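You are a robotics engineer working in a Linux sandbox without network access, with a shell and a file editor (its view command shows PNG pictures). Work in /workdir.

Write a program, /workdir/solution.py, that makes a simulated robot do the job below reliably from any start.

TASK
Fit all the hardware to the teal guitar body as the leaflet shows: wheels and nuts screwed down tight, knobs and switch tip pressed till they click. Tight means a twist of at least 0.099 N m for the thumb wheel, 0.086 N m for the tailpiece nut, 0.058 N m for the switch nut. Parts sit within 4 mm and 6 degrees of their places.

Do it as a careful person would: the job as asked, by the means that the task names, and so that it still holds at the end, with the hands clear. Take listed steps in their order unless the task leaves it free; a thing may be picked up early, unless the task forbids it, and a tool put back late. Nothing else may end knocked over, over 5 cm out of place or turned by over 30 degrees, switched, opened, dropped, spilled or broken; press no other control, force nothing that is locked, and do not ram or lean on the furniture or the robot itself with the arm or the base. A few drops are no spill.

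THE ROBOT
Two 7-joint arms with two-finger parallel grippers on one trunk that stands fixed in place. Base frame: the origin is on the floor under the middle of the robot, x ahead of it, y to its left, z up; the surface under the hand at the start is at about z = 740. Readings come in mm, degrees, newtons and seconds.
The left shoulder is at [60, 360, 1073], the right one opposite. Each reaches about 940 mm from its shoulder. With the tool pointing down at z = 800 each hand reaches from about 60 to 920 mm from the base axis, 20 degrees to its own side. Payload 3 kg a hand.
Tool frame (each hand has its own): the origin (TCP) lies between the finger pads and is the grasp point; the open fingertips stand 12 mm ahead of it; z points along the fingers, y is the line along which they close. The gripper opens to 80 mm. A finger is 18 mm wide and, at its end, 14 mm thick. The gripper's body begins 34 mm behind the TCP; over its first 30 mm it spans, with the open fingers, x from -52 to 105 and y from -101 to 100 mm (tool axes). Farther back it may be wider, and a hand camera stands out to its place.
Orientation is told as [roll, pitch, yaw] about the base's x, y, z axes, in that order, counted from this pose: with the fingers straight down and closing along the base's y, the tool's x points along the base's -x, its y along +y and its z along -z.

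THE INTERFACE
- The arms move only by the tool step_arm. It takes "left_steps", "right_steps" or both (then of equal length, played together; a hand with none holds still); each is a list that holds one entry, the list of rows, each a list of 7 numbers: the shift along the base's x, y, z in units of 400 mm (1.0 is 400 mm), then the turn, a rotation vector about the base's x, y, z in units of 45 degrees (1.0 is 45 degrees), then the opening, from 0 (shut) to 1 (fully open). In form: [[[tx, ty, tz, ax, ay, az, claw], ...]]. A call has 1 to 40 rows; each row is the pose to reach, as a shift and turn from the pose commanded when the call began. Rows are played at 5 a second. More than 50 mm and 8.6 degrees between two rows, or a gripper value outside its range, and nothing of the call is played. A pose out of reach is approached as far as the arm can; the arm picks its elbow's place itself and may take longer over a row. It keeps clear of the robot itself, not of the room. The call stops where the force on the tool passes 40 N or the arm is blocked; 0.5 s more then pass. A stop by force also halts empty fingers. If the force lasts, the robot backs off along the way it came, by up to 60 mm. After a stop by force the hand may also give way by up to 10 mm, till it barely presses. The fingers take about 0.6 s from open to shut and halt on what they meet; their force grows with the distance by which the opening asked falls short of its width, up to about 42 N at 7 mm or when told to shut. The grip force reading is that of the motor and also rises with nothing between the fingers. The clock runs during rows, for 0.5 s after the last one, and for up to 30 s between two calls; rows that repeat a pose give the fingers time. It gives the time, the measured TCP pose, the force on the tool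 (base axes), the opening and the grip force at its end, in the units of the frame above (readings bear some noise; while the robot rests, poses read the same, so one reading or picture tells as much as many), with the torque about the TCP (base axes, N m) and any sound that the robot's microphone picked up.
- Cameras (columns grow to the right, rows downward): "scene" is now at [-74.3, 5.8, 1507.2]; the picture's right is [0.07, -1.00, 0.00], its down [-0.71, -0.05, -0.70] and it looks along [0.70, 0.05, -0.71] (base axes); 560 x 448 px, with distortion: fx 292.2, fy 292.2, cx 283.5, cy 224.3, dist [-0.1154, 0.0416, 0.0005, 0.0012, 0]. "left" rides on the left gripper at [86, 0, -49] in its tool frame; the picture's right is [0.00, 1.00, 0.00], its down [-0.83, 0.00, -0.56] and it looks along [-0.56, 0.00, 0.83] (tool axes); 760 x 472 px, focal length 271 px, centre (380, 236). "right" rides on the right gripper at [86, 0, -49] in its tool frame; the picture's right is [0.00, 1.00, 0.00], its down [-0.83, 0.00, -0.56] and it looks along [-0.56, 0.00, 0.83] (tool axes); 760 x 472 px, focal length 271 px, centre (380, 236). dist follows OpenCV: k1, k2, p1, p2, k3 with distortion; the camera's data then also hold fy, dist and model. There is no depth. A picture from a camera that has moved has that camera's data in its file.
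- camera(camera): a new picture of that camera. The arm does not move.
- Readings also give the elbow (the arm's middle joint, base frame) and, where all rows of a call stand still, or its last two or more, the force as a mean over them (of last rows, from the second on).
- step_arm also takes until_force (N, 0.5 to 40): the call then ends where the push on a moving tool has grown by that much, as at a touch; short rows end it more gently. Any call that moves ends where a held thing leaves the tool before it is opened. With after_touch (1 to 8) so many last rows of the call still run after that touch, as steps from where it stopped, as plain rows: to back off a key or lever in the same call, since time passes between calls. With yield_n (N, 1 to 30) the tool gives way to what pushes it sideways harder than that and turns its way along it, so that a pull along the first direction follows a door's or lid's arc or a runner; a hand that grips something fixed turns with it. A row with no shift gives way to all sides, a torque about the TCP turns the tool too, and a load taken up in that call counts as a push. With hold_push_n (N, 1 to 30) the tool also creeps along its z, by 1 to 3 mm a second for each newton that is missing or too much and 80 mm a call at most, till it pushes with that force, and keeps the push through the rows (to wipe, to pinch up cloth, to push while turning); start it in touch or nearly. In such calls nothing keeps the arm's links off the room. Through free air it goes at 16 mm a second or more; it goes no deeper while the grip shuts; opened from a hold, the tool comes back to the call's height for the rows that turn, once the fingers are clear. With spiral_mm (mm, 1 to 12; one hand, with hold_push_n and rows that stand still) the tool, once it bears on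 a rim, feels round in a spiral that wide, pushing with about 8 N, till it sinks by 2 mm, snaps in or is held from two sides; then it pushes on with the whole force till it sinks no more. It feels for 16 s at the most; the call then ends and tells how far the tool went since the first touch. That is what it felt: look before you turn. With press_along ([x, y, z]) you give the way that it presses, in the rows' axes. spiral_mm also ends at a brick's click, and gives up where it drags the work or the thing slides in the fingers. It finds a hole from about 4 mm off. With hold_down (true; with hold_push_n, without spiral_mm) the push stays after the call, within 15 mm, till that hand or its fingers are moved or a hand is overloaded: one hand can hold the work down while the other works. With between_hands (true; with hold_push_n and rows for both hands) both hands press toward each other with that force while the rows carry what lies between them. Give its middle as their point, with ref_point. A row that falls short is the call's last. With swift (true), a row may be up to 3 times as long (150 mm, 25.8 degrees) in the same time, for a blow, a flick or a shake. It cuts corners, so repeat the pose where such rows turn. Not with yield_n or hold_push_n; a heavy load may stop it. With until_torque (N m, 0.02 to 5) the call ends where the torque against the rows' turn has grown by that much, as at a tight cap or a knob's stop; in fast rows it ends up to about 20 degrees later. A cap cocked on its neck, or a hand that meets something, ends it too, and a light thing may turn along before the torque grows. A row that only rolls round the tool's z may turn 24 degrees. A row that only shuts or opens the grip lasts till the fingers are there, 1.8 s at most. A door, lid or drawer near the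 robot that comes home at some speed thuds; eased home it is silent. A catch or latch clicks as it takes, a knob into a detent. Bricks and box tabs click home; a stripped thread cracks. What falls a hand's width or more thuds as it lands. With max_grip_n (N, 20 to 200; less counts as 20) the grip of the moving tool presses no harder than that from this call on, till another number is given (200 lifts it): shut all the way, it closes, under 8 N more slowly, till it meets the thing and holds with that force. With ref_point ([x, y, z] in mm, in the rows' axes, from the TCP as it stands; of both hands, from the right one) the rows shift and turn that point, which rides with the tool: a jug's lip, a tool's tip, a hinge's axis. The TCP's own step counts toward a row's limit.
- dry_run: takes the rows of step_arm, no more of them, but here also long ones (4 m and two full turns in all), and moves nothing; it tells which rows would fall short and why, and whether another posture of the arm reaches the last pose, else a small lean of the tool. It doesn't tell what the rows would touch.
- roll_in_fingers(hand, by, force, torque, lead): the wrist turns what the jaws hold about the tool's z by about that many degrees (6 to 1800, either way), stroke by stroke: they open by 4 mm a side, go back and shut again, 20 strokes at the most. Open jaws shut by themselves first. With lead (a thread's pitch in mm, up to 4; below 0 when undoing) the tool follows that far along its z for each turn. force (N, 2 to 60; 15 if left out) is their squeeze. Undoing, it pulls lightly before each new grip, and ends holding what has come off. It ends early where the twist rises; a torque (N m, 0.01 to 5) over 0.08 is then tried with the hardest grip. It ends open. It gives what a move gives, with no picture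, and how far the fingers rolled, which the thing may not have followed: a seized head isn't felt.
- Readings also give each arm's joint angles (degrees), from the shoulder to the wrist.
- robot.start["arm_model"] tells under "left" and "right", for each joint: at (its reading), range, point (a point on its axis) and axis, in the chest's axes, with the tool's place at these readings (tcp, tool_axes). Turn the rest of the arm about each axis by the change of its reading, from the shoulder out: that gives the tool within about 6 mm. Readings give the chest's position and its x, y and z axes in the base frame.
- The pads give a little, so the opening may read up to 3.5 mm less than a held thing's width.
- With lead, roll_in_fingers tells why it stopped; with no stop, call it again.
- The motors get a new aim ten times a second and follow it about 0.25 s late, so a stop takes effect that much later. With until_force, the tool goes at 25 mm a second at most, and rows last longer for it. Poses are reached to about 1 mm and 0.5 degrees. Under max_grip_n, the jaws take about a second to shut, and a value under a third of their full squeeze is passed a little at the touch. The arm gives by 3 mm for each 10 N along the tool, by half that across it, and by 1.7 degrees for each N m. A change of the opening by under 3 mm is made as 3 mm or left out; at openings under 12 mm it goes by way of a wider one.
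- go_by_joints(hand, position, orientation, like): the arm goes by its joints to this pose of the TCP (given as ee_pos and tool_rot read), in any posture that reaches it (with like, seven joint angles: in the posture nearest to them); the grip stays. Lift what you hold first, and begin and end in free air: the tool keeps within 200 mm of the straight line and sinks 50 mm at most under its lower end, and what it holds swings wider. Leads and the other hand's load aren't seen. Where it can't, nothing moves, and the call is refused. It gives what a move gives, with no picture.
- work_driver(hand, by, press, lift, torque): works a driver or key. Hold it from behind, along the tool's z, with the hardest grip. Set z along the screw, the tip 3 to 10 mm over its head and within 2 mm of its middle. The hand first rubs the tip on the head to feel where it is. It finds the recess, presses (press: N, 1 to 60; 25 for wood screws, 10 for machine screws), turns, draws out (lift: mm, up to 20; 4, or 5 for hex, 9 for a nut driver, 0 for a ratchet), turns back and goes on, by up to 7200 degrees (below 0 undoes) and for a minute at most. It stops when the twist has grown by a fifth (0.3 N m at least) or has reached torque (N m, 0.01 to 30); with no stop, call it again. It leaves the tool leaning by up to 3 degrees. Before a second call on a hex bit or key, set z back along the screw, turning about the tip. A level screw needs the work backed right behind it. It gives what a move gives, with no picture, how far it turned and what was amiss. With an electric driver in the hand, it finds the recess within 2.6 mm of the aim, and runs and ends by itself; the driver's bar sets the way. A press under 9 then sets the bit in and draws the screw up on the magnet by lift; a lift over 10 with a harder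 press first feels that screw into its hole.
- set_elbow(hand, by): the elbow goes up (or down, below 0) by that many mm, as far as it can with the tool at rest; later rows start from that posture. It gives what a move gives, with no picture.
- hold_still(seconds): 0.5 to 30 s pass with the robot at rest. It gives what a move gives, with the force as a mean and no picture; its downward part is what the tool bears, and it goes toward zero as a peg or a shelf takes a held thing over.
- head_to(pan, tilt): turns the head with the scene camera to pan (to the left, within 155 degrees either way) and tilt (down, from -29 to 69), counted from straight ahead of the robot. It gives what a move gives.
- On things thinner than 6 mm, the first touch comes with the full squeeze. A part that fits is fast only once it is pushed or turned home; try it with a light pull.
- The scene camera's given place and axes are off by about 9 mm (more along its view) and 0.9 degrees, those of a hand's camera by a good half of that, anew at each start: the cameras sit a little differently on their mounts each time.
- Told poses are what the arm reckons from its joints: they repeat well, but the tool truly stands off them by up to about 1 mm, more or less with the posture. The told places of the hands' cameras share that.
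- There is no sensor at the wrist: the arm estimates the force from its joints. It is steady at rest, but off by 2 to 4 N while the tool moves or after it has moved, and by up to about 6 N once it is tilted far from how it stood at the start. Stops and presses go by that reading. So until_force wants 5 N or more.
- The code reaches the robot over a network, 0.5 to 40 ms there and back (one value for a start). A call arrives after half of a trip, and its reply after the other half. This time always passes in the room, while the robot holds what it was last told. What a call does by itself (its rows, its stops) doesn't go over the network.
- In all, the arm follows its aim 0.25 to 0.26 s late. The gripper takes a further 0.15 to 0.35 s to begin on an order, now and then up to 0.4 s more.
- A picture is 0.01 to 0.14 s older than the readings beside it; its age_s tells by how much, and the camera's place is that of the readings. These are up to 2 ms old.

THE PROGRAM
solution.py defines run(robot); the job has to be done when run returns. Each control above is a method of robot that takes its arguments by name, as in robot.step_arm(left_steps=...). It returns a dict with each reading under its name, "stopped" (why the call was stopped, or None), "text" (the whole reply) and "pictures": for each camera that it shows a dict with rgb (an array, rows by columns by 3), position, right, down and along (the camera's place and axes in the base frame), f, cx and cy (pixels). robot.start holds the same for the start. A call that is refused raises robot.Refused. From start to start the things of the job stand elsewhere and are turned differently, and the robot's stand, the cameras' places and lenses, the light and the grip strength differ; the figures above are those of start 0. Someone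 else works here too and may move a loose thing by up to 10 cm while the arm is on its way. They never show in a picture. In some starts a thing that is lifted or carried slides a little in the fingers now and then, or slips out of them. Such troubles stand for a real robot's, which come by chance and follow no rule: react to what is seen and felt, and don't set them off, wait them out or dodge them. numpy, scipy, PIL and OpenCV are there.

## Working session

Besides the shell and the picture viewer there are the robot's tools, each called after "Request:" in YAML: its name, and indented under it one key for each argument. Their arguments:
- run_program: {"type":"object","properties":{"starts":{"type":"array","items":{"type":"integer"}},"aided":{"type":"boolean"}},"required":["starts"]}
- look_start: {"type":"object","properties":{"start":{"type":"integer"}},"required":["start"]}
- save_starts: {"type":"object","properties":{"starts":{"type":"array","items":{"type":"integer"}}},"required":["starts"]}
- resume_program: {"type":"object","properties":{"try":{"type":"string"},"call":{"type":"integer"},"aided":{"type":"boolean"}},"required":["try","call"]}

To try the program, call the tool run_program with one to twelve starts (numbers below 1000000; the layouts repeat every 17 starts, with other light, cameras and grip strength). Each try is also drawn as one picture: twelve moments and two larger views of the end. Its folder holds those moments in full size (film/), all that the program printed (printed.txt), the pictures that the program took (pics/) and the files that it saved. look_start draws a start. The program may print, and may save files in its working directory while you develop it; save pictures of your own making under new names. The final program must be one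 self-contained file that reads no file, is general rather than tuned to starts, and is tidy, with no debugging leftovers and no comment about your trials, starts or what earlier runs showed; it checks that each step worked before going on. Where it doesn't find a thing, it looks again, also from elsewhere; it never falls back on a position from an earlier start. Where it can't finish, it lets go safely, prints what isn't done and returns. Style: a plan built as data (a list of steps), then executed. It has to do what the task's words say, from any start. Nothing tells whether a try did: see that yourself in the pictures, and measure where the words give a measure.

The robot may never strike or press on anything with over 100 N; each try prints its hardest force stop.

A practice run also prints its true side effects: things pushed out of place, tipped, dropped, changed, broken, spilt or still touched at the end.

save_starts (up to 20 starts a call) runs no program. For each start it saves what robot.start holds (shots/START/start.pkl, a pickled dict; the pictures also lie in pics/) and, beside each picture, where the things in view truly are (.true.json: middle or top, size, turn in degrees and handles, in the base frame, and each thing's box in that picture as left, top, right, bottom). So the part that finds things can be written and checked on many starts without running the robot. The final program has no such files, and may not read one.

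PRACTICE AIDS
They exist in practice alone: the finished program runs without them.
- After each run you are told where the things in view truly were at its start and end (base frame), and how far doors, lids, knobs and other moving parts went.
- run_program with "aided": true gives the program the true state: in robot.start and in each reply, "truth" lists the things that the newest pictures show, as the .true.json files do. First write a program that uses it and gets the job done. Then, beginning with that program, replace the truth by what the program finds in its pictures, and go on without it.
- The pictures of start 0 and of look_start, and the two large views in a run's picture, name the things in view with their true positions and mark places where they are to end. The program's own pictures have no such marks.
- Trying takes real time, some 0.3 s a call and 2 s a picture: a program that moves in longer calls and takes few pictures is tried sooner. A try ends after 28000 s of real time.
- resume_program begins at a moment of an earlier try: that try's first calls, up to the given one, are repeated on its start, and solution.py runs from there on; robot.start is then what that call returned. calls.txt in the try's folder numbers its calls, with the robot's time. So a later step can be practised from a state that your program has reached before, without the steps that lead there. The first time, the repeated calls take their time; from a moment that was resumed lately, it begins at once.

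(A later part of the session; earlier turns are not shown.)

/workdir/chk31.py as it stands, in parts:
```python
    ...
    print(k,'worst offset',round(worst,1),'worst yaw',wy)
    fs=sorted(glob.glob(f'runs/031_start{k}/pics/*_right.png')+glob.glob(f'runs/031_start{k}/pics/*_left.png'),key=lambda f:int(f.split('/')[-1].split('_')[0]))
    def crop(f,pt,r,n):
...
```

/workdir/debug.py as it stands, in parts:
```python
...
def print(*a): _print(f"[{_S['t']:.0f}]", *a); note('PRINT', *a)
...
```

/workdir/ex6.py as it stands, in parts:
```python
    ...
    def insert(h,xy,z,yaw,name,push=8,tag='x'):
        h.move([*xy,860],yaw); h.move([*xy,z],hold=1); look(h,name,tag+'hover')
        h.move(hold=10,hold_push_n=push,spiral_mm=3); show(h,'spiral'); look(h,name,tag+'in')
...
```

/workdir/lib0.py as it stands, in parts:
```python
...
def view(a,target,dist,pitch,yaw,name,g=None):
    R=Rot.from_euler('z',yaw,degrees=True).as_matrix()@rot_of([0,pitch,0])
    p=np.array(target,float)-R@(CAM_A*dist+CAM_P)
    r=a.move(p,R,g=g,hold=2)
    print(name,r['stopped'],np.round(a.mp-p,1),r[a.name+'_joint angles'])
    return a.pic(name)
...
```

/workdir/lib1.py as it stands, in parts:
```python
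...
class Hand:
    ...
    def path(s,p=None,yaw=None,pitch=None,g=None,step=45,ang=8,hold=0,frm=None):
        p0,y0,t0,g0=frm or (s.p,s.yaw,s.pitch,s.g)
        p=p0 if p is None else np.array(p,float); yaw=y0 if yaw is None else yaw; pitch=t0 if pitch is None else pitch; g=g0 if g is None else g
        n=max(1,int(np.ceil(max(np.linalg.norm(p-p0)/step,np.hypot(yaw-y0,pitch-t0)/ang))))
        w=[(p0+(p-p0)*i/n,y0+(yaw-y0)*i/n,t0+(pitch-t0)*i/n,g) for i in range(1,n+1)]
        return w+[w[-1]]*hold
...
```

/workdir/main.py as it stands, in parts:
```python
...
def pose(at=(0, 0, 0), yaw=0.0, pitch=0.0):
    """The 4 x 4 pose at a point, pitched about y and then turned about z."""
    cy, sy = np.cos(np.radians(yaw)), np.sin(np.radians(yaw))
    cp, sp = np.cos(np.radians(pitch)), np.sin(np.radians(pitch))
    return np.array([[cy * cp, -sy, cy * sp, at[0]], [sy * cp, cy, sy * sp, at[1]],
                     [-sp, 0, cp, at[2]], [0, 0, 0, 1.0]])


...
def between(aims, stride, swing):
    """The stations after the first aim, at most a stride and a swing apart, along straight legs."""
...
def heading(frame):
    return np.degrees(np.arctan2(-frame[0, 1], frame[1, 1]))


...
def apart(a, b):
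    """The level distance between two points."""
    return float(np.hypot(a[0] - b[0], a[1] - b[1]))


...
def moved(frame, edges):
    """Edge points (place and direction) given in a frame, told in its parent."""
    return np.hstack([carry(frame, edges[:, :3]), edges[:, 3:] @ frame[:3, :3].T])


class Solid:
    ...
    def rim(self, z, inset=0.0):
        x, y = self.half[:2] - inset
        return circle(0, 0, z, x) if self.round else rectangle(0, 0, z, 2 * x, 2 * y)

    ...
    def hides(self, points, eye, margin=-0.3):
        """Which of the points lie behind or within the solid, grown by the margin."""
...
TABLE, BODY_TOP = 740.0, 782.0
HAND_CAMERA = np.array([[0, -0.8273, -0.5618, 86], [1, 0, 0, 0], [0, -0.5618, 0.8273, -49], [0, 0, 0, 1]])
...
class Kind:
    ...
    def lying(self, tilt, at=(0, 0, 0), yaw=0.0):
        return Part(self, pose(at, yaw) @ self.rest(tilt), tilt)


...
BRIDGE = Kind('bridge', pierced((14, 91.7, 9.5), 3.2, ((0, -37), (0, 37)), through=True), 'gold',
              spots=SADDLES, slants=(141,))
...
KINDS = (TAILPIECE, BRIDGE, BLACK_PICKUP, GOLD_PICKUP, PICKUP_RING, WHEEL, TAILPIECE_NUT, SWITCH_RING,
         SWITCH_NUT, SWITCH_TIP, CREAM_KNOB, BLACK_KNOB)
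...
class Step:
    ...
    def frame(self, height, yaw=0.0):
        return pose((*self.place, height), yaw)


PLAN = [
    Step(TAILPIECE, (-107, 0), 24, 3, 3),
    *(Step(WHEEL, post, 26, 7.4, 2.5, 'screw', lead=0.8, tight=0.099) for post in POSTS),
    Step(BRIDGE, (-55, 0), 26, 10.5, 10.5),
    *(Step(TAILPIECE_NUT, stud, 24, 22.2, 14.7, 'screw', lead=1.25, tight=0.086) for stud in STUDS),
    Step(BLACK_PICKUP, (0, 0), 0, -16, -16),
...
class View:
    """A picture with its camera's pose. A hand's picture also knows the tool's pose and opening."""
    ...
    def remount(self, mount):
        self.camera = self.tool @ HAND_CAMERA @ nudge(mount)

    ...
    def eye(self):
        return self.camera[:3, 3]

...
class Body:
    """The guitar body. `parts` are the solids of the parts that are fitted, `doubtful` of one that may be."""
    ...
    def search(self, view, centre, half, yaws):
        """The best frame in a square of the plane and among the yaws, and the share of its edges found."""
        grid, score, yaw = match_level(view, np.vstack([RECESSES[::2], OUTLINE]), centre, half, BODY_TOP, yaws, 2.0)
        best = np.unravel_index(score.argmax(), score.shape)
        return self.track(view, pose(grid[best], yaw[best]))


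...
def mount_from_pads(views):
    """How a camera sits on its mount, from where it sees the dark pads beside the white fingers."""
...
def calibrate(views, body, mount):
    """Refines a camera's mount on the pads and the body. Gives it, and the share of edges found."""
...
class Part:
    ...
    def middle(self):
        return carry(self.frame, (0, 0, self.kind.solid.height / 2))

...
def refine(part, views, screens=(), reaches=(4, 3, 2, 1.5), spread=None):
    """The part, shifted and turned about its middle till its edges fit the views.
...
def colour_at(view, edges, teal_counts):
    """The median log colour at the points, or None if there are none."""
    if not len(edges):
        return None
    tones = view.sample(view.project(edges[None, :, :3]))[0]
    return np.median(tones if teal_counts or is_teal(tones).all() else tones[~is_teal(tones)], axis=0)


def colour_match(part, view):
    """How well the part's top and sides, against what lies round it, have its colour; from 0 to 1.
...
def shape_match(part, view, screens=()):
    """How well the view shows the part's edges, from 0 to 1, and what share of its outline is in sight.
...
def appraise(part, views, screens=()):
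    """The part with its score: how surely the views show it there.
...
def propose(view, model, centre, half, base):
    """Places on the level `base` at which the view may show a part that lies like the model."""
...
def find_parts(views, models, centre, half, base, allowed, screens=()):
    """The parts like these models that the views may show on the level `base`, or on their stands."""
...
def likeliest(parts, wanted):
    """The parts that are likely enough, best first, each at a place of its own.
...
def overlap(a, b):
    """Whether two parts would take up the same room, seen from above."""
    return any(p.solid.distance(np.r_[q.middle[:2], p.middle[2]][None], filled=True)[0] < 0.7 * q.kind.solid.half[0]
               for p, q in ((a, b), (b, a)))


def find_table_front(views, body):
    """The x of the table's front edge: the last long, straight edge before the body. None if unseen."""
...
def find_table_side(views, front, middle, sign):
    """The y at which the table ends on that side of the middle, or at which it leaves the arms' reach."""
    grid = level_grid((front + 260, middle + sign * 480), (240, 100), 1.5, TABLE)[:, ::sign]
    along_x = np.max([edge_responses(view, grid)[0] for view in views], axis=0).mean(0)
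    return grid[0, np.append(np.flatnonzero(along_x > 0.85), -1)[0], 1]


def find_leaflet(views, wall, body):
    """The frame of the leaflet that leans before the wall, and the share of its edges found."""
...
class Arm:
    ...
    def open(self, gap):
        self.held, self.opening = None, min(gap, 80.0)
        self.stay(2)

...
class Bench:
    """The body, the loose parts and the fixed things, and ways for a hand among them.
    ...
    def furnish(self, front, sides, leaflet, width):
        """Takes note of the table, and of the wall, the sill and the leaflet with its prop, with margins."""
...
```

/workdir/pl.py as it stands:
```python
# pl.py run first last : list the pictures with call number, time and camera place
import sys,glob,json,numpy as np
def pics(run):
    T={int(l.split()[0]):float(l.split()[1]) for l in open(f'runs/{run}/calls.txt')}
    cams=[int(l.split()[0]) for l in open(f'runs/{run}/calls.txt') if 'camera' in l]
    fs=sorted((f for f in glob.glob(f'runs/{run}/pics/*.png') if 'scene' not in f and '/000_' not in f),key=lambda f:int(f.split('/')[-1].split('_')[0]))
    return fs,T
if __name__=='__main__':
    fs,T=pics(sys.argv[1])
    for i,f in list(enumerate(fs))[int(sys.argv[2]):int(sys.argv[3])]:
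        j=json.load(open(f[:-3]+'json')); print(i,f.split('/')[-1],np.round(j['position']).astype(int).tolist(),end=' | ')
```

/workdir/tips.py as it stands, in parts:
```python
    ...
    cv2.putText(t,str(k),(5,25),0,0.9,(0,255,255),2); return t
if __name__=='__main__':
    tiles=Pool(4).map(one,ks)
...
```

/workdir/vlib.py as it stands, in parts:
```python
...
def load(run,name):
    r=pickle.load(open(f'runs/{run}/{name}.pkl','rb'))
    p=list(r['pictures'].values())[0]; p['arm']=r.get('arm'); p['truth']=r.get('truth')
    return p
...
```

View /workdir/v/m.png

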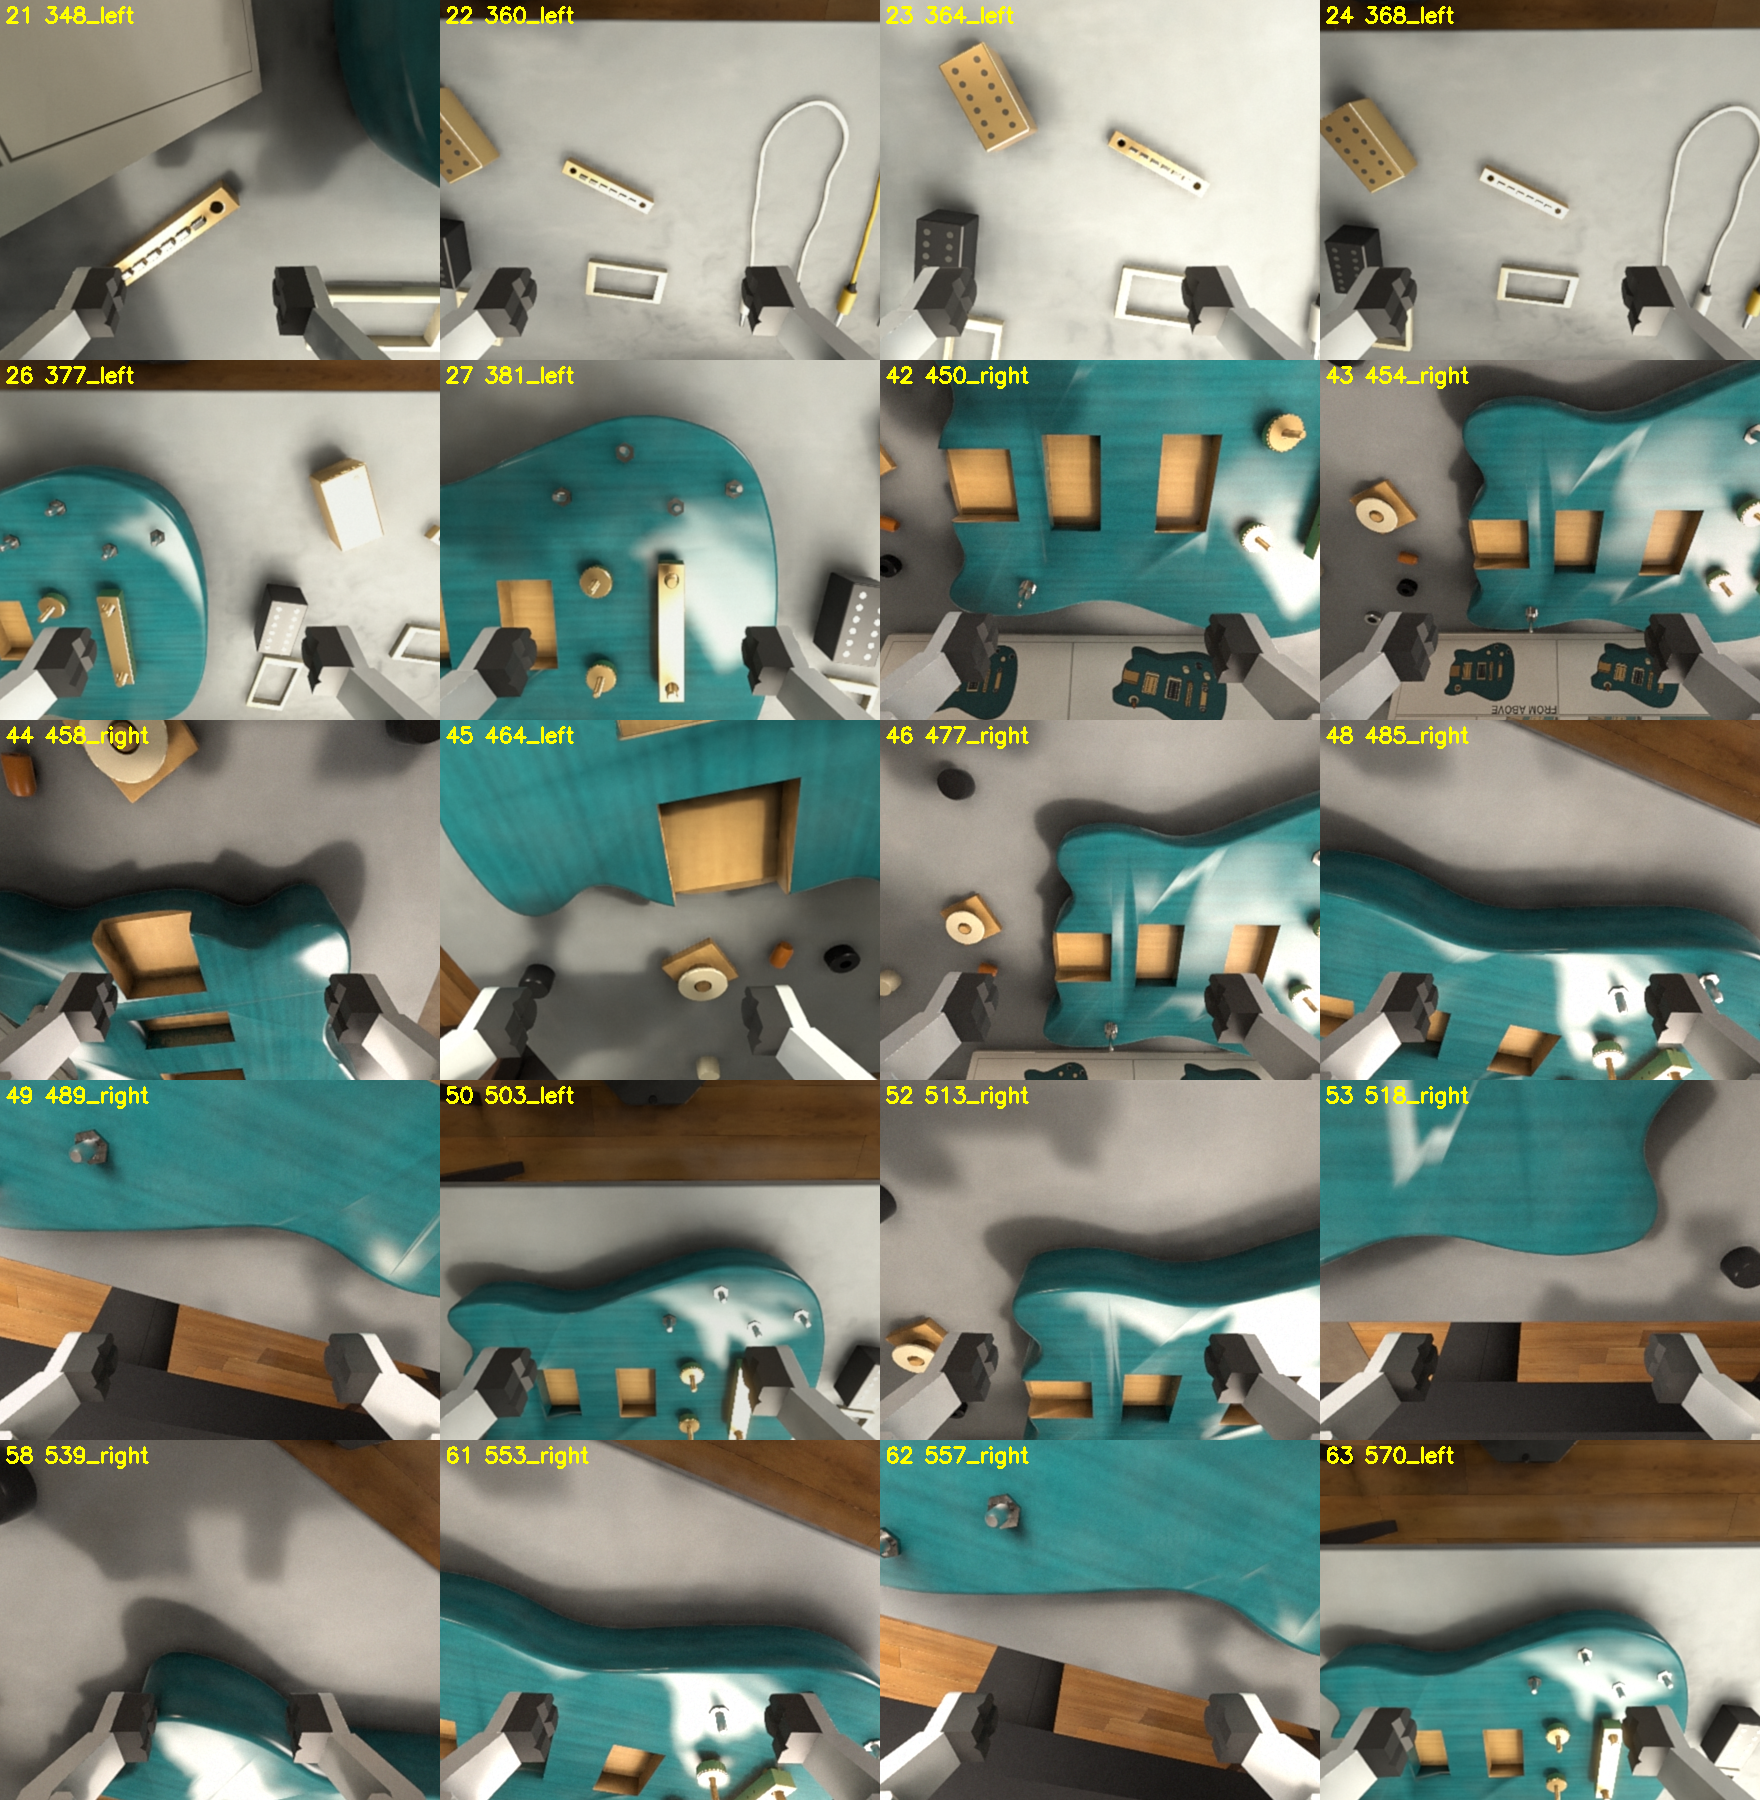

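```bash
cd /workdir && cat src/30_view.py; cat src/45_parts.py
```

```text
# ---------------------------------------------------------------------------------------------
# Pictures, and fitting edges to them
# ---------------------------------------------------------------------------------------------


def is_teal(tones):
    return tones[..., 1:].min(-1) - tones[..., 0] > 0.25


class View:
    """A picture with its camera's pose. A hand's picture also knows the tool's pose and opening."""

    def __init__(self, picture, tcp=None, gap=0.0, mount=np.zeros(6)):
        self.picture, self.gap = picture, gap
        self.camera = pose(picture['position'])
        self.camera[:3, :3] = np.transpose([picture['right'], picture['down'], picture['along']])
        self.blinds = []
        if tcp is not None:
            self.tool = self.camera @ np.linalg.inv(HAND_CAMERA)
            self.tool[:3, 3] = tcp
            self.blinds = [solid.placed(self.tool) for solid in finger_solids(gap) + PALM[:1]]
            self.remount(mount)
        self.tones = np.log(np.asarray(picture['rgb'], np.float32) + 12)

    def remount(self, mount):
        self.camera = self.tool @ HAND_CAMERA @ nudge(mount)

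    def structure(self):
        """The picture's structure tensor, which tells the strength and the direction of its edges."""
        bright = cv2.GaussianBlur(np.exp(self.tones / 2), (0, 0), 0.7)
        du, dv = (cv2.Sobel(bright, -1, *order, scale=1 / 8) for order in ((1, 0), (0, 1)))
        return cv2.GaussianBlur(np.dstack([(du * du).sum(2), (du * dv).sum(2), (dv * dv).sum(2)]), (0, 0), 0.8)

    def teal(self):
        return is_teal(cv2.GaussianBlur(self.tones, (0, 0), 0.8))

    def edge_gaps(self):
        """For each of twelve directions across an edge, how far each pixel is from such an edge."""
        uu, uv, vv = np.moveaxis(self.structure, 2, 0)
        across, strength = np.arctan2(2 * uv, uu - vv) / 2, np.sqrt(np.hypot(uu - vv, 2 * uv))
        pixels, step = np.dstack(np.indices(across.shape)[::-1]), np.dstack([np.cos(across), np.sin(across)])
        ridge = strength >= np.maximum(*(self.sample(pixels + k * step, strength) for k in (1, -1))).clip(EDGE_STRENGTH)
        return np.array([cv2.distanceTransform(np.uint8(~ridge | (np.abs(wrap(across - way, np.pi)) > np.pi / 14)),
                                               cv2.DIST_L2, 3) for way in np.arange(12) * np.pi / 12])

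    @property
    def eye(self):
        return self.camera[:3, 3]

    def project(self, points):
        local = within(self.camera, points)
        flat = local[..., :2] / np.maximum(local[..., 2:], 1e-3)
        if 'dist' in self.picture:
            square = (flat ** 2).sum(-1, keepdims=True)
            flat = flat * (1 + self.picture['dist'][0] * square + self.picture['dist'][1] * square ** 2)
        focal = self.picture['f'], self.picture.get('fy', self.picture['f'])
        return np.clip(flat * focal + (self.picture['cx'] - 0.5, self.picture['cy'] - 0.5), -1e4, 1e4)

    def frames(self, points):
        """Which of the points lie within the picture."""
        pixels = self.project(points)
        return ((pixels > 4) & (pixels < np.array(self.tones.shape[1::-1]) - 5)).all(-1)

    def shows(self, points):
        """Which of the points lie within the picture, clear of the fingers and what they hold."""
        seen = self.frames(points)
        for solid in self.blinds:
            seen &= ~solid.hides(points, self.eye, 1.5)
        return seen

    def sample(self, pixels, image=None):
        """The log colours (or the values of another image) at an array of rows of pixels."""
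        return cv2.remap(self.tones if image is None else image, pixels.astype(np.float32), None,
                         cv2.INTER_LINEAR, borderMode=cv2.BORDER_REPLICATE)

    def across(self, edges):
        """The pixels of edge points, and the unit normals of the edges there."""
        pixels = self.project(edges[:, :3])
        along = self.project(edges[:, :3] + 0.05 * edges[:, 3:]) - pixels
        return pixels, along[:, ::-1] * (-1, 1) / (np.linalg.norm(along, axis=1, keepdims=True) + 1e-12)

    def find_edges(self, pixels, normals, reach):
        """For each pixel, the offset along its normal to the likeliest edge, and that edge's strength."""
        offsets = np.arange(-reach - 2, reach + 2.01, 0.25)
        probes = pixels[:, None] + offsets[:, None] * normals[:, None]
        along = normals[:, None, ::-1] * (-1, 1)
        profile = np.sqrt(np.exp(np.mean([self.sample(probes + k * along) for k in (-1, 0, 1)], axis=0)))
        slope = np.linalg.norm(ndimage.gaussian_filter1d(profile, 2.5, axis=1, order=1), axis=2) * 4
        before, middle, after, offsets = slope[:, :-2], slope[:, 1:-1], slope[:, 2:], offsets[1:-1]
        peaks = (middle > before) & (middle >= after) & (np.abs(offsets) <= reach)
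        best = np.arange(len(pixels)), (peaks * np.sqrt(middle) * np.exp(-0.5 * (offsets / reach) ** 2)).argmax(1)
        shift = 0.5 * (before - after)[best] / ((before - 2 * middle + after)[best] - 1e-9)
        return offsets[best[1]] + 0.25 * np.clip(shift, -1, 1), middle[best] * peaks[best]

    def nearness(self, points, ways, slack):
        """For rows of edge points and their directions, how near each row comes to edges that run like that."""
        pixels = self.project(points)
        du, dv = np.moveaxis(self.project(points + ways) - pixels, 2, 0)
        u, v = np.moveaxis(np.round(pixels).astype(int) % self.tones.shape[1::-1], 2, 0)
        gaps = self.edge_gaps[np.round(np.arctan2(du, -dv) * 12 / np.pi).astype(int) % 12, v, u]
        return (self.frames(points) / (1 + (gaps / slack) ** 2)).mean(1)

    def support(self, edges, slack=1.3):
        """For each edge point, how clearly the picture shows an edge there, from 0 to 1."""
        if not len(edges):
            return np.zeros(0)
        offset, strength = self.find_edges(*self.across(edges), 2.0)
        return np.clip(strength / EDGE_STRENGTH - 0.25, 0, 1) * np.exp(-0.5 * (offset / slack) ** 2)


def fit_edges(sightings, spread, reaches):
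    """Finds the parameters, near zero and of the given spread, that lay edges best on pictures.

    sightings(x) lists (view, edges, place); place(x) sets the view's camera and gives the edges' frame.
    """
    x, weights = np.zeros(len(spread)), 1 / np.square(spread)
    for reach in reaches:
        normal_matrix, pull = np.diag(weights), -weights * x
        for view, edges, place in sightings(x):
            if len(edges) < 3:
                continue
            shifted = [view.project(carry(place(x + step), edges[:, :3])) for step in 0.01 * np.eye(len(x))]
            pixels, normals = view.across(moved(place(x), edges))
            slopes = ((np.array(shifted) - pixels) * normals).sum(2).T / 0.01
            offset, strength = view.find_edges(pixels, normals, reach)
            trust = np.clip(strength / EDGE_STRENGTH - 0.25, 0, 1.5) / (1 + (offset / (0.25 * reach + 0.15)) ** 2)
            normal_matrix += slopes.T @ (slopes * trust[:, None])
            pull += slopes.T @ (trust * offset)
        x = x + np.linalg.solve(normal_matrix, pull)
    return x


@dataclass(eq=False)
class Part:
    """A part at a frame. `tilt` is the way it lies, or will lie once it is put down.

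    One that is `askew` has come to rest on or against other things.
    """
    kind: Kind
    frame: np.ndarray
    tilt: int = 0
    score: float = 1.0
    askew: bool = False

    @property
    def ground(self):
        """The frame under its middle, which is level unless it is askew."""
        return self.frame @ np.linalg.inv(self.kind.rest(self.tilt))

    @property
    def on_stand(self):
        return self.kind.stand and abs(self.ground[2, 3] - TABLE - self.kind.stand) < 1.2

    @property
    def on_body(self):
        return self.ground[2, 3] > TABLE + 10 and not self.on_stand

    @property
    def top(self):
        return self.ground[2, 3] + self.kind.extent(self.tilt)[2]

    @property
    def turns(self):
        """The period of its yaw as it lies, or 0 where the yaw doesn't matter."""
        return 360 if self.tilt == 90 or self.tilt and self.kind.long else 0 if self.kind.solid.round else 180

    @property
    def reversed(self):
        """The same shape at the same place, with its top and its underside exchanged."""
        return replace(self.kind.lying(180 - self.tilt, self.ground[:3, 3], heading(self.ground) + 180), score=self.score)

    @property
    def solid(self):
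        return self.kind.solid.placed(self.frame)

    @property
    def middle(self):
        return carry(self.frame, (0, 0, self.kind.solid.height / 2))

    @property
    def width(self):
        """Its size along the y of the frame that it is given in: between the fingers, for a held part."""
        return 2 * self.kind.solid.half[np.abs(self.frame[1, :3]).argmax()]

    def edges(self, view, screens=()):
        """The outline, creases and marks that the view would show of it."""
        return [unhidden(edges[view.shows(edges[:, :3])], view.eye, screens, 1.0)
                for edges in self.solid.edges(view.eye)]


def refine(part, views, screens=(), reaches=(4, 3, 2, 1.5), spread=None):
    """The part, shifted and turned about its middle till its edges fit the views.

    Unless it is askew or a spread is given for the shift and the turn, it stays on its support.
    """
    centre = pose(part.middle, heading(part.frame))

    def place(x):
        return centre @ nudge(x) @ np.linalg.inv(centre) @ part.frame

    def sightings(x):
        for view in views:
            edges = np.vstack(replace(part, frame=place(x)).edges(view, screens))
            yield view, moved(np.linalg.inv(place(x)), edges), place
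    free = (5, 5, 6, 20, 20, 15) if part.askew else (3, 3, 0.2, 0.01, 0.01, 6 if part.turns else 0.01)
    return replace(part, frame=place(fit_edges(sightings, spread or free, reaches)))


def colour_at(view, edges, teal_counts):
    """The median log colour at the points, or None if there are none."""
    if not len(edges):
        return None
    tones = view.sample(view.project(edges[None, :, :3]))[0]
    return np.median(tones if teal_counts or is_teal(tones).all() else tones[~is_teal(tones)], axis=0)


def colour_match(part, view):
    """How well the part's top and sides, against what lies round it, have its colour; from 0 to 1.

    The body has colours of its own: there, orange is judged by itself, and other parts only have to stand out.
    """
    solid = part.solid
    sides = moved(solid.frame, solid.rim(0.4 * solid.height, 0.2))
    sides = sides[~solid.hides(sides[:, :3], view.eye, -0.5)]
    around = moved(solid.frame, solid.rim(0, -9))
    around = around[~solid.hides(around[:, :3], view.eye, 3)]
    top = moved(solid.frame, solid.rim(solid.height, solid.inset + 2))
    top, sides, around = (colour_at(view, edges, part.on_body) for edges in (top, sides, around))
    faces = np.array([top, top if sides is None else sides])
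    red, green, blue = (faces - (0 if around is None else around)).T
    if part.on_body and part.kind.colour == 'orange':
        return float(np.clip((faces[:, 0] - faces[:, 1]).mean() / 0.15 - 1.3, 0, 1))
    if part.on_body:
        return 0.0 if is_teal(top) else min(np.abs([red, green, blue]).max() / 0.3, 1)
    light = (red + green + blue) / 3
    tints = {'top': light[0], 'darkest': light.min(), 'redness': (red - green).max(),
             'warmth': (red - blue).max(), 'top warmth': (red - blue)[0]}
    return max(np.prod([np.clip(min(tints[tint] - low, high - tints[tint]) / 0.15 + 1, 0, 1)
                        for tint, (low, high) in look.items()]) for look in COLOURS[part.kind.colour])


def shape_match(part, view, screens=()):
    """How well the view shows the part's edges, from 0 to 1, and what share of its outline is in sight.

    The short edges of a box count as much as its long ones.
    """
    outline, creases, marks = part.edges(view, screens)
    groups = [(outline, 3), (creases, 1), (marks, 2)]
    if not part.solid.round:
        sides = np.vstack([outline, creases])
        long = np.abs(sides[:, 3:] @ part.frame[:3, 1]) > 0.9
        groups = [(sides[long], 2), (sides[~long], 2), (marks, 2)]
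    groups = [(view.support(edges, 0.7 if part.solid.round else 1.2).mean(), weight)
              for edges, weight in groups if len(edges) > 3]
    match = sum(support * weight for support, weight in groups) / max(1, sum(weight for _, weight in groups))
    return match, len(outline) / len(part.solid.edges(view.eye)[0])


def spot_contrast(part, view):
    """How much the part's spots stand out from the face round them, were it lying that way."""
    contrasts = []
    for x, y, z, radius in part.kind.spots:
        probes = np.vstack([circle(x, y, z, 0.25 * radius), circle(x, y, z, radius + 1.3)])[:, :3]
        shifts = level_grid((0, 0), 1.8, 0.6, 0).reshape(-1, 1, 3)
        tones = view.sample(view.project(carry(part.frame, probes + shifts)))
        middle, (low, high) = tones[:, :10].mean(1), np.percentile(tones[:, 10:], (10, 90), axis=1)
        contrasts.append(np.maximum(low - middle, middle - high).max())
    return float(np.percentile(contrasts, 75))


def appraise(part, views, screens=()):
    """The part with its score: how surely the views show it there.

    On the table, near views count most. The body has edges of its own, so there every view has to agree.
    """
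    scores, weights = [0.0], [1e-9]
    for view in views:
        match, share = shape_match(part, view, screens)
        if share > (0.3 if part.on_body else 0.5):
            scores.append(match * colour_match(part, view))
            weights.append(share if part.on_body else (300 * share / np.linalg.norm(view.eye - part.middle)) ** 3)
    return replace(part, score=float(np.average(scores, weights=weights)))


def propose(view, model, centre, half, base):
    """Places on the level `base` at which the view may show a part that lies like the model."""
    solid, (x, y, z) = model.kind.solid, model.kind.extent(model.tilt)
    if model.tilt % 180:
        widest = (z / 2,) if solid.round or model.tilt in model.kind.slants else (0, z)
        edges = np.vstack([rectangle(0, 0, height, x, y) for height in widest])
    else:
        edges = np.vstack([solid.rim(z, solid.inset), solid.rim(0), *(solid.marks if len(solid.marks) < 3 else ())])
    cell, yaws = (1.25, range(0, model.turns // 2 or 1, 15)) if solid.round else (2.0, range(0, 180, 3))
    grid, score, yaw = match_level(view, edges[::1 + len(edges) // 90], centre, half, base, yaws, cell)
    peaks = np.argwhere((score == ndimage.maximum_filter(score, 7)) & (score > 0.35))
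    for i, j in sorted(peaks, key=lambda peak: -score[tuple(peak)]):
        for flip in range(0, model.turns or 1, 180):
            yield model.kind.lying(model.tilt, (*grid[i, j, :2], base), yaw[i, j] + flip)


def find_parts(views, models, centre, half, base, allowed, screens=()):
    """The parts like these models that the views may show on the level `base`, or on their stands."""
    for model, view in itertools.product(models, views):
        for level in {base, base + model.kind.stand}:
            likely = (part for part in propose(view, model, centre, half, level) if allowed(part)
                      and view.shows(part.middle[None])[0] and colour_match(part, view) > 0.3)
            for part in itertools.islice(likely, 8):
                part = refine(part, [view], screens, (7, 5, 3, 2) if part.tilt != part.kind.tilt else (3, 2))
                yield appraise(refine(part, views, screens, (2, 1.5)), views, screens)


def askew_part(kind, middle, turn):
    """The part with that middle and those axes, named by the way of lying that it is nearest to."""
    _, y, z = (turn if turn[2, 2] > 0 else turn * (-1, 1, -1)).T
    if kind.solid.round:
        y = np.cross((0, 0, 1), z) / np.hypot(*z[:2])
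    frame = pose(middle - z * kind.solid.height / 2)
    frame[:3, :3] = np.transpose([np.cross(y, z), y, z])
    if frame[2, 0] > 0:
        frame = frame @ pose(yaw=180)
    return Part(kind, frame, 90 if kind.may_tip and -frame[2, 0] > frame[2, 2] else 0, askew=True)


def find_askew(views, kind, body, hints, swarms=12, size=100):
    """The parts of a kind that may lean on the body or on what stands on it.

    Swarms of poses set out from the hints and from where most views show something strange. Of each swarm,
    the poses that fit the pictures best are kept, varied less and less, and let down on the body's relief.
    """
    grid, covers = level_grid((0, 0), 220, 3, 15), [body.bare(view) * ~view.teal for view in views]
    odds = np.sort([ndimage.gaussian_filter(view.sample(view.project(carry(body.frame, grid)), cover), 4)
                    for view, cover in zip(views, covers)], axis=0)[len(views) // 3].ravel() ** 2
    if odds.max() < 0.003 and not hints:
        return
    solid, relief, chance, count = kind.solid, body.relief(), np.random.default_rng(0), swarms * size
    edges = moved(pose((0, 0, -solid.half[2])), np.vstack([solid.rim(0), solid.rim(solid.height), *solid.marks[:2]]))
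    edges, core = edges[::1 + len(edges) // 90], (solid.core() - (0, 0, solid.half[2]))[::2]
    places = chance.choice(grid.reshape(-1, 3), count, p=(odds + 1e-12) / (odds + 1e-12).sum())
    for first, hint in zip(range(0, count // 2, size), itertools.cycle(hints)):
        places[first:first + size] = within(body.frame, hint)
    turns = Rotation.from_euler('yz', chance.uniform(-1, 1, (count, 2)) * (90 if kind.may_tip else 45, 180), degrees=True)
    for spread in np.geomspace(1, 0.15, 30):
        places = (places + chance.normal(0, 6 * spread, (count, 3))) * (1, 1, 0)
        turns = Rotation.from_rotvec(chance.normal(0, 10 * spread, (count, 3)), degrees=True) * turns
        axes = turns.as_matrix().transpose(0, 2, 1)
        x, y, z = np.moveaxis(core @ axes + places[:, None], 2, 0)
        places[:, 2] = (ndimage.map_coordinates(relief, [x / 2 + 150, y / 2 + 150], order=0) - z).max(1)
        places[:, 2] += chance.normal(1, 1.5, count)
        inner, outer = (carry(body.frame, points @ axes + places[:, None]) for points in (core, edges[:, :3]))
        merits = sum(view.nearness(outer, edges[:, 3:] @ axes @ body.frame[:3, :3].T, 12 * spread)
                     + view.sample(view.project(inner), cv2.GaussianBlur(cover / 2 - view.teal, (0, 0), 8 * spread)).mean(1)
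                     for view, cover in zip(views, covers))
        best = np.argsort(-merits.reshape(swarms, size))[:, np.arange(size) % (size // 3)]
        best = (best + size * np.arange(swarms)[:, None]).ravel()
        places, turns = places[best], turns[best]
    screens = body.bulk + body.solids
    for place, turn in zip(places[::size], turns[::size].as_matrix()):
        part = askew_part(kind, carry(body.frame, place), body.frame[:3, :3] @ turn)
        part = appraise(refine(part, views, screens, (5, 4, 3, 2, 1.5)), views, screens)
        if part.score > 0.64:
            yield replace(part, score=0.9 * part.score)


def likeliest(parts, wanted):
    """The parts that are likely enough, best first, each at a place of its own.

    A part beyond the wanted kinds has to be the likelier.
    """
    chosen = []
    for part in sorted(parts, key=lambda part: -part.score):
        surplus = [other.kind for other in chosen].count(part.kind) >= wanted.count(part.kind)
        if part.score > (0.6 if surplus else 0.35) and not any(overlap(part, other) for other in chosen):
            chosen.append(part)
    return chosen


def overlap(a, b):
    """Whether two parts would take up the same room, seen from above."""
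    return any(p.solid.distance(np.r_[q.middle[:2], p.middle[2]][None], filled=True)[0] < 0.7 * q.kind.solid.half[0]
               for p, q in ((a, b), (b, a)))
```

```bash
cd /workdir && cat > rv.py <<'E'
# views of a tidy run, with estimated mounts
import numpy as np, json, cv2, functools
from main import *
from pl import pics
def raw(f,gap=80,mount=np.zeros(6)):
    j=json.load(open(f[:-3]+'json')); j['rgb']=cv2.imread(f)[...,::-1].copy()
    cam=pose(j['position']); cam[:3,:3]=np.transpose([j['right'],j['down'],j['along']])
    return View(j,(cam@np.linalg.inv(HAND_CAMERA))[:3,3],gap,mount)
@functools.lru_cache(None)
def setup(run):
    fs,_=pics(run); M={}
    for i in (0,2):
        vs=[raw(fs[i],80),raw(fs[i+1],24)]; m=mount_from_pads(vs); b=Body(None); vs[0].remount(m)
        b.frame,_=b.search(vs[0],vs[0].eye[:2]+(85,0),90,range(0,360,3)); m,sh=calibrate(vs,b,m); M['left' if 'left' in fs[i] else 'right']=m
    return fs,M,b
def V(run,i,gap=80):
    fs,M,b=setup(run); return raw(fs[i],gap,M['left' if 'left' in fs[i] else 'right'])
E
cat > /tmp/t.py <<'E'
import sys; sys.path.insert(0,'/workdir')
from rv import *
np.set_printoptions(precision=2,suppress=True)
run='032_start78'; fs,M,b=setup(run); print(M,b.frame[:3,3])
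for ids in ((22,23),(24,25)):
    vs=[V(run,i) for i in ids]
    for tilt in (0,90,141):
      for v in vs:
        ps=list(itertools.islice(propose(v,BRIDGE.lying(tilt),(488,424),40,TABLE),2))
        for p in ps[:1]:
            c0=colour_match(p,v); p=refine(refine(p,[v],(),(3,2)),vs,(),(2,1.5))
            print(ids,tilt,p.middle,round(heading(p.ground)),round(c0,2),[(round(shape_match(p,w)[0],2),round(colour_match(p,w),2)) for w in vs],round(appraise(p,vs).score,2))
            if tilt==0:
                solid=p.solid; view=v
                sides = moved(solid.frame, solid.rim(0.4 * solid.height, 0.2)); sides = sides[~solid.hides(sides[:, :3], view.eye, -0.5)]
                around = moved(solid.frame, solid.rim(0, -9)); around = around[~solid.hides(around[:, :3], view.eye, 3)]
                top = moved(solid.frame, solid.rim(solid.height, solid.inset + 2))
                t,s,a=(colour_at(view,e,False) for e in (top,sides,around)); print('   top',t-a,'sides',s-a,'around',np.exp(a)-12, np.exp(t)-12)
E
python3 /tmp/t.py
```

```text
{'left': array([ 7.65, -1.3 , -3.96, -0.18,  0.31,  0.18]), 'right': array([ 0.1 ,  3.77, -3.49, -0.12, -0.32, -0.09])} [559.22 -11.21 781.89]
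(22, 23) 0 [494.48 433.7  745.07] 150 1.0 [(np.float64(0.93), np.float32(1.0)), (np.float64(0.85), np.float32(0.0))] 0.37
   top [0.32 0.32 0.3 ] sides [-0.31 -0.46 -0.76] around [175.92 173.09 161.74] [245.98 242.37 221.99]
(22, 23) 0 [494.33 433.53 745.07] 151 0.0 [(np.float64(0.9), np.float32(1.0)), (np.float64(0.88), np.float32(0.0))] 0.36
   top [0.12 0.13 0.02] sides [ 0.06  0.04 -0.05] around [223.25 220.98 206.62] [254.41 253.71 210.96]
(22, 23) 90 [491.12 436.18 746.92] 151 0.0 [(np.float64(0.56), np.float32(0.0)), (np.float64(0.38), np.float32(0.0))] 0.0
(22, 23) 90 [492.45 434.76 747.01] 151 0.1 [(np.float64(0.61), np.float32(0.76)), (np.float64(0.56), np.float32(0.61))] 0.39
(22, 23) 141 [495.28 433.3  747.83] 150 0.06 [(np.float64(0.71), np.float32(0.0)), (np.float64(0.55), np.float32(0.59))] 0.19
(22, 23) 141 [494.32 433.42 748.06] 149 0.84 [(np.float64(0.66), np.float32(0.2)), (np.float64(0.51), np.float32(0.78))] 0.29
(24, 25) 0 [494.44 433.62 745.24] 151 1.0 [(np.float64(0.93), np.float32(1.0)), (np.float64(0.83), np.float32(0.19))] 0.5
   top [0.33 0.34 0.35] sides [-0.27 -0.42 -0.71] around [167.78 165.42 153.75] [236.97 236.44 224.23]
(24, 25) 0 [494.29 433.51 745.22] 151 0.21 [(np.float64(0.91), np.float32(1.0)), (np.float64(0.86), np.float32(0.18))] 0.49
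   top [0.12 0.14 0.12] sides [0.05 0.05 0.05] around [201.37 199.37 185.78] [229.78 230.57 211.12]
(24, 25) 90 [490.24 430.47 747.15] 150 0.0 [(np.float64(0.47), np.float32(0.18)), (np.float64(0.49), np.float32(0.0))] 0.04
(24, 25) 90 [490.36 431.46 746.98] 150 0.0 [(np.float64(0.51), np.float32(0.43)), (np.float64(0.49), np.float32(0.0))] 0.1
(24, 25) 141 [495.2  433.28 747.84] 150 0.0 [(np.float64(0.73), np.float32(0.0)), (np.float64(0.47), np.float32(0.09))] 0.02
(24, 25) 141 [494.26 433.84 747.98] 148 0.12 [(np.float64(0.72), np.float32(0.0)), (np.float64(0.48), np.float32(0.11))] 0.03
```

```bash
cd /workdir && cat > /tmp/e.py <<'E'
import sys; sys.path.insert(0,'/workdir')
from ed import *
between('45','def appraise(','def propose(','''def appraise(part, views, screens=()):
    """The part with its score: how surely the views show it there.

    On the table, near views count most, and gold that glares in one view may show its colour in another.
    The body has edges of its own, so there every view has to agree.
    """
    sightings = []
    for view in views:
        match, share = shape_match(part, view, screens)
        if share > (0.3 if part.on_body else 0.5):
            weight = share if part.on_body else (300 * share / np.linalg.norm(view.eye - part.middle)) ** 3
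            sightings.append((match, colour_match(part, view), weight))
    matches, colours, weights = np.transpose([(0, 0, 1e-9), *sightings])
    if part.kind.colour == 'gold' and not part.on_body:
        colours = np.maximum(colours, (0.5 if part.solid.round else 0.85) * colours.max())
    return replace(part, score=float(np.average(matches * colours, weights=weights)))


''')
E
cat ed.py; python3 /tmp/e.py; cat src/*.py > main.py; grep -n "def appraise" -A22 main.py; python3 /tmp/t.py | grep "^(.*) 0 "
```

```text
def sub(path, old, new, count=1):
    path='/workdir/src/'+[f for f in __import__('os').listdir('/workdir/src') if f.startswith(path)][0]
    s=open(path).read(); assert old in s, (path, old); open(path,'w').write(s.replace(old,new,count))
def between(path, a, b, new):
    path='/workdir/src/'+[f for f in __import__('os').listdir('/workdir/src') if f.startswith(path)][0]
    s=open(path).read(); i=s.index(a); j=s.index(b,i) if b else len(s); open(path,'w').write(s[:i]+new+s[j:])
869:def appraise(part, views, screens=()):
870-    """The part with its score: how surely the views show it there.
871-
872-    On the table, near views count most, and gold that glares in one view may show its colour in another.
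873-    The body has edges of its own, so there every view has to agree.
874-    """
875-    sightings = []
876-    for view in views:
877-        match, share = shape_match(part, view, screens)
878-        if share > (0.3 if part.on_body else 0.5):
879-            weight = share if part.on_body else (300 * share / np.linalg.norm(view.eye - part.middle)) ** 3
880-            sightings.append((match, colour_match(part, view), weight))
881-    matches, colours, weights = np.transpose([(0, 0, 1e-9), *sightings])
882-    if part.kind.colour == 'gold' and not part.on_body:
883-        colours = np.maximum(colours, (0.5 if part.solid.round else 0.85) * colours.max())
884-    return replace(part, score=float(np.average(matches * colours, weights=weights)))
885-
886-
887-def propose(view, model, centre, half, base):
888-    """Places on the level `base` at which the view may show a part that lies like the model."""
889-    solid, (x, y, z) = model.kind.solid, model.kind.extent(model.tilt)
890-    if model.tilt % 180:
891-        widest = (z / 2,) if solid.round or model.tilt in model.kind.slants else (0, z)
(22, 23) 0 [494.48 433.7  745.07] 150 1.0 [(np.float64(0.93), np.float32(1.0)), (np.float64(0.85), np.float32(0.0))] 0.81
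(22, 23) 0 [494.33 433.53 745.07] 151 0.0 [(np.float64(0.9), np.float32(1.0)), (np.float64(0.88), np.float32(0.0))] 0.81
(24, 25) 0 [494.44 433.62 745.24] 151 1.0 [(np.float64(0.93), np.float32(1.0)), (np.float64(0.83), np.float32(0.19))] 0.8
(24, 25) 0 [494.29 433.51 745.22] 151 0.21 [(np.float64(0.91), np.float32(1.0)), (np.float64(0.86), np.float32(0.18))] 0.81
```

```bash
cd /workdir && cat > t70.py <<'E'
import sys, main, solution_032 as old
from rv import *
from multiprocessing import Pool
new_app=main.appraise
def old_app(part,views,screens=()):
    scores, weights = [0.0], [1e-9]
    for view in views:
        match, share = shape_match(part, view, screens)
        if share > (0.3 if part.on_body else 0.5):
            scores.append(match * colour_match(part, view)); weights.append(share if part.on_body else (300 * share / np.linalg.norm(view.eye - part.middle)) ** 3)
    return replace(part, score=float(np.average(scores, weights=weights)))
def one(run):
    fs,M,b=setup(run); x,y=b.frame[:2,3]
    views={-1:[V(run,4),V(run,5)],1:[V(run,6),V(run,7)]}; wide=[views[-1][1],views[1][1]]
    front=find_table_front(wide,b); k=8
    if front is None: front=find_table_front([V(run,8),V(run,9)],b); k=10
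    sides=[find_table_side(views[s],front,y,s) for s in (-1,1)]
    leaflet,share=find_leaflet([V(run,0),V(run,2)]+wide,front+600,b)
    B=Bench(); B.body=b; B.furnish(front,sides,leaflet,420); seen=[]
    for s,i in ((1,k),(-1,k+1)):
        vs=views[s]+[V(run,i)]
        for p in find_parts(vs,[kd.lying(kd.tilt) for kd in KINDS],(front+295,y+s*290),(295,290),TABLE,B.may_lie,b.bulk):
            seen.append((p,old_app(p,vs,b.bulk)))
    want=[s.kind for s in PLAN]; N=likeliest([a for a,_ in seen],want); O=likeliest([a for _,a in seen],want)
    diff=[(p.kind.name,p.middle.round().tolist(),round(p.score,2)) for p in N if not any(q.kind is p.kind and apart(p.middle,q.middle)<3 for q in O)]
    gold=lambda p:p.kind.colour=='gold'
    false=[(round(p.score,2),round(o.score,2),p.kind.name) for p,o in seen if gold(p) and not any(q.kind is p.kind and apart(p.middle,q.middle)<15 for q in N)]
    marg=min((q.score-p.score for p,_ in seen for q in N if gold(p) and q.kind is not p.kind and overlap(p,q)),default=9)
    return f"{run[4:]} n {len(O)}>{len(N)} min gold {min(p.score for p in O if gold(p)):.2f}>{min(p.score for p in N if gold(p)):.2f} false {max(false,default='')} margin {marg:.2f} {diff}"
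if __name__=='__main__':
    for l in Pool(2).imap(one,[f'031_start{k}' for k in range(59,71)]+[f'032_start{k}' for k in range(71,83)]): print(l,flush=True)
E
time OMP_NUM_THREADS=1 python3 t70.py
```

```text
start59 n 17>17 min gold 0.81>0.81 false (0.61, 0.61, 'thumb wheel') margin 0.31 []
start60 n 17>17 min gold 0.73>0.73 false (0.53, 0.53, 'gold pickup') margin 0.30 []
start61 n 17>17 min gold 0.65>0.65 false (0.58, 0.58, 'bridge') margin 0.22 []
start62 n 17>17 min gold 0.54>0.67 false (0.5, 0.37, 'gold pickup') margin 0.22 []
start63 n 17>17 min gold 0.64>0.64 false (0.59, 0.59, 'thumb wheel') margin 0.24 []
start64 n 17>17 min gold 0.73>0.73 false (0.58, 0.58, 'bridge') margin 0.34 []
start65 n 17>17 min gold 0.74>0.74 false (0.56, 0.56, 'bridge') margin 0.38 []
start66 n 17>17 min gold 0.62>0.62 false (0.61, 0.61, 'thumb wheel') margin 0.12 []
start67 n 17>17 min gold 0.78>0.78 false (0.53, 0.53, 'thumb wheel') margin 0.35 []
start68 n 17>17 min gold 0.66>0.66 false (0.57, 0.57, 'thumb wheel') margin 0.24 []
start69 n 17>17 min gold 0.71>0.71 false (0.64, 0.64, 'bridge') margin 0.33 []
start70 n 17>17 min gold 0.67>0.67 false (0.6, 0.6, 'thumb wheel') margin 0.08 []
start71 n 17>17 min gold 0.63>0.63 false (0.52, 0.52, 'tailpiece') margin 0.28 []
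start72 n 17>17 min gold 0.74>0.74 false (0.6, 0.6, 'thumb wheel') margin 0.17 []
start73 n 17>17 min gold 0.73>0.73 false (0.48, 0.48, 'thumb wheel') margin 0.33 []
start74 n 17>17 min gold 0.69>0.69 false (0.58, 0.58, 'bridge') margin 0.28 []
start75 n 17>17 min gold 0.71>0.71 false (0.52, 0.52, 'thumb wheel') margin 0.41 []
start76 n 17>17 min gold 0.81>0.81 false (0.53, 0.53, 'thumb wheel') margin 0.36 []
start77 n 17>17 min gold 0.73>0.73 false (0.57, 0.57, 'thumb wheel') margin 0.30 []
start78 n 17>17 min gold 0.67>0.67 false (0.58, 0.58, 'thumb wheel') margin 0.15 []
start79 n 17>17 min gold 0.56>0.76 false (0.51, 0.51, 'bridge') margin 0.34 []
start80 n 17>17 min gold 0.63>0.63 false (0.63, 0.63, 'bridge') margin 0.25 []
start81 n 17>17 min gold 0.75>0.75 false (0.6, 0.6, 'thumb wheel') margin 0.27 []
start82 n 17>17 min gold 0.66>0.66 false (0.54, 0.54, 'thumb wheel') margin 0.15 []
real	6m58.703s
user	13m29.465s
sys	0m7.161s
```

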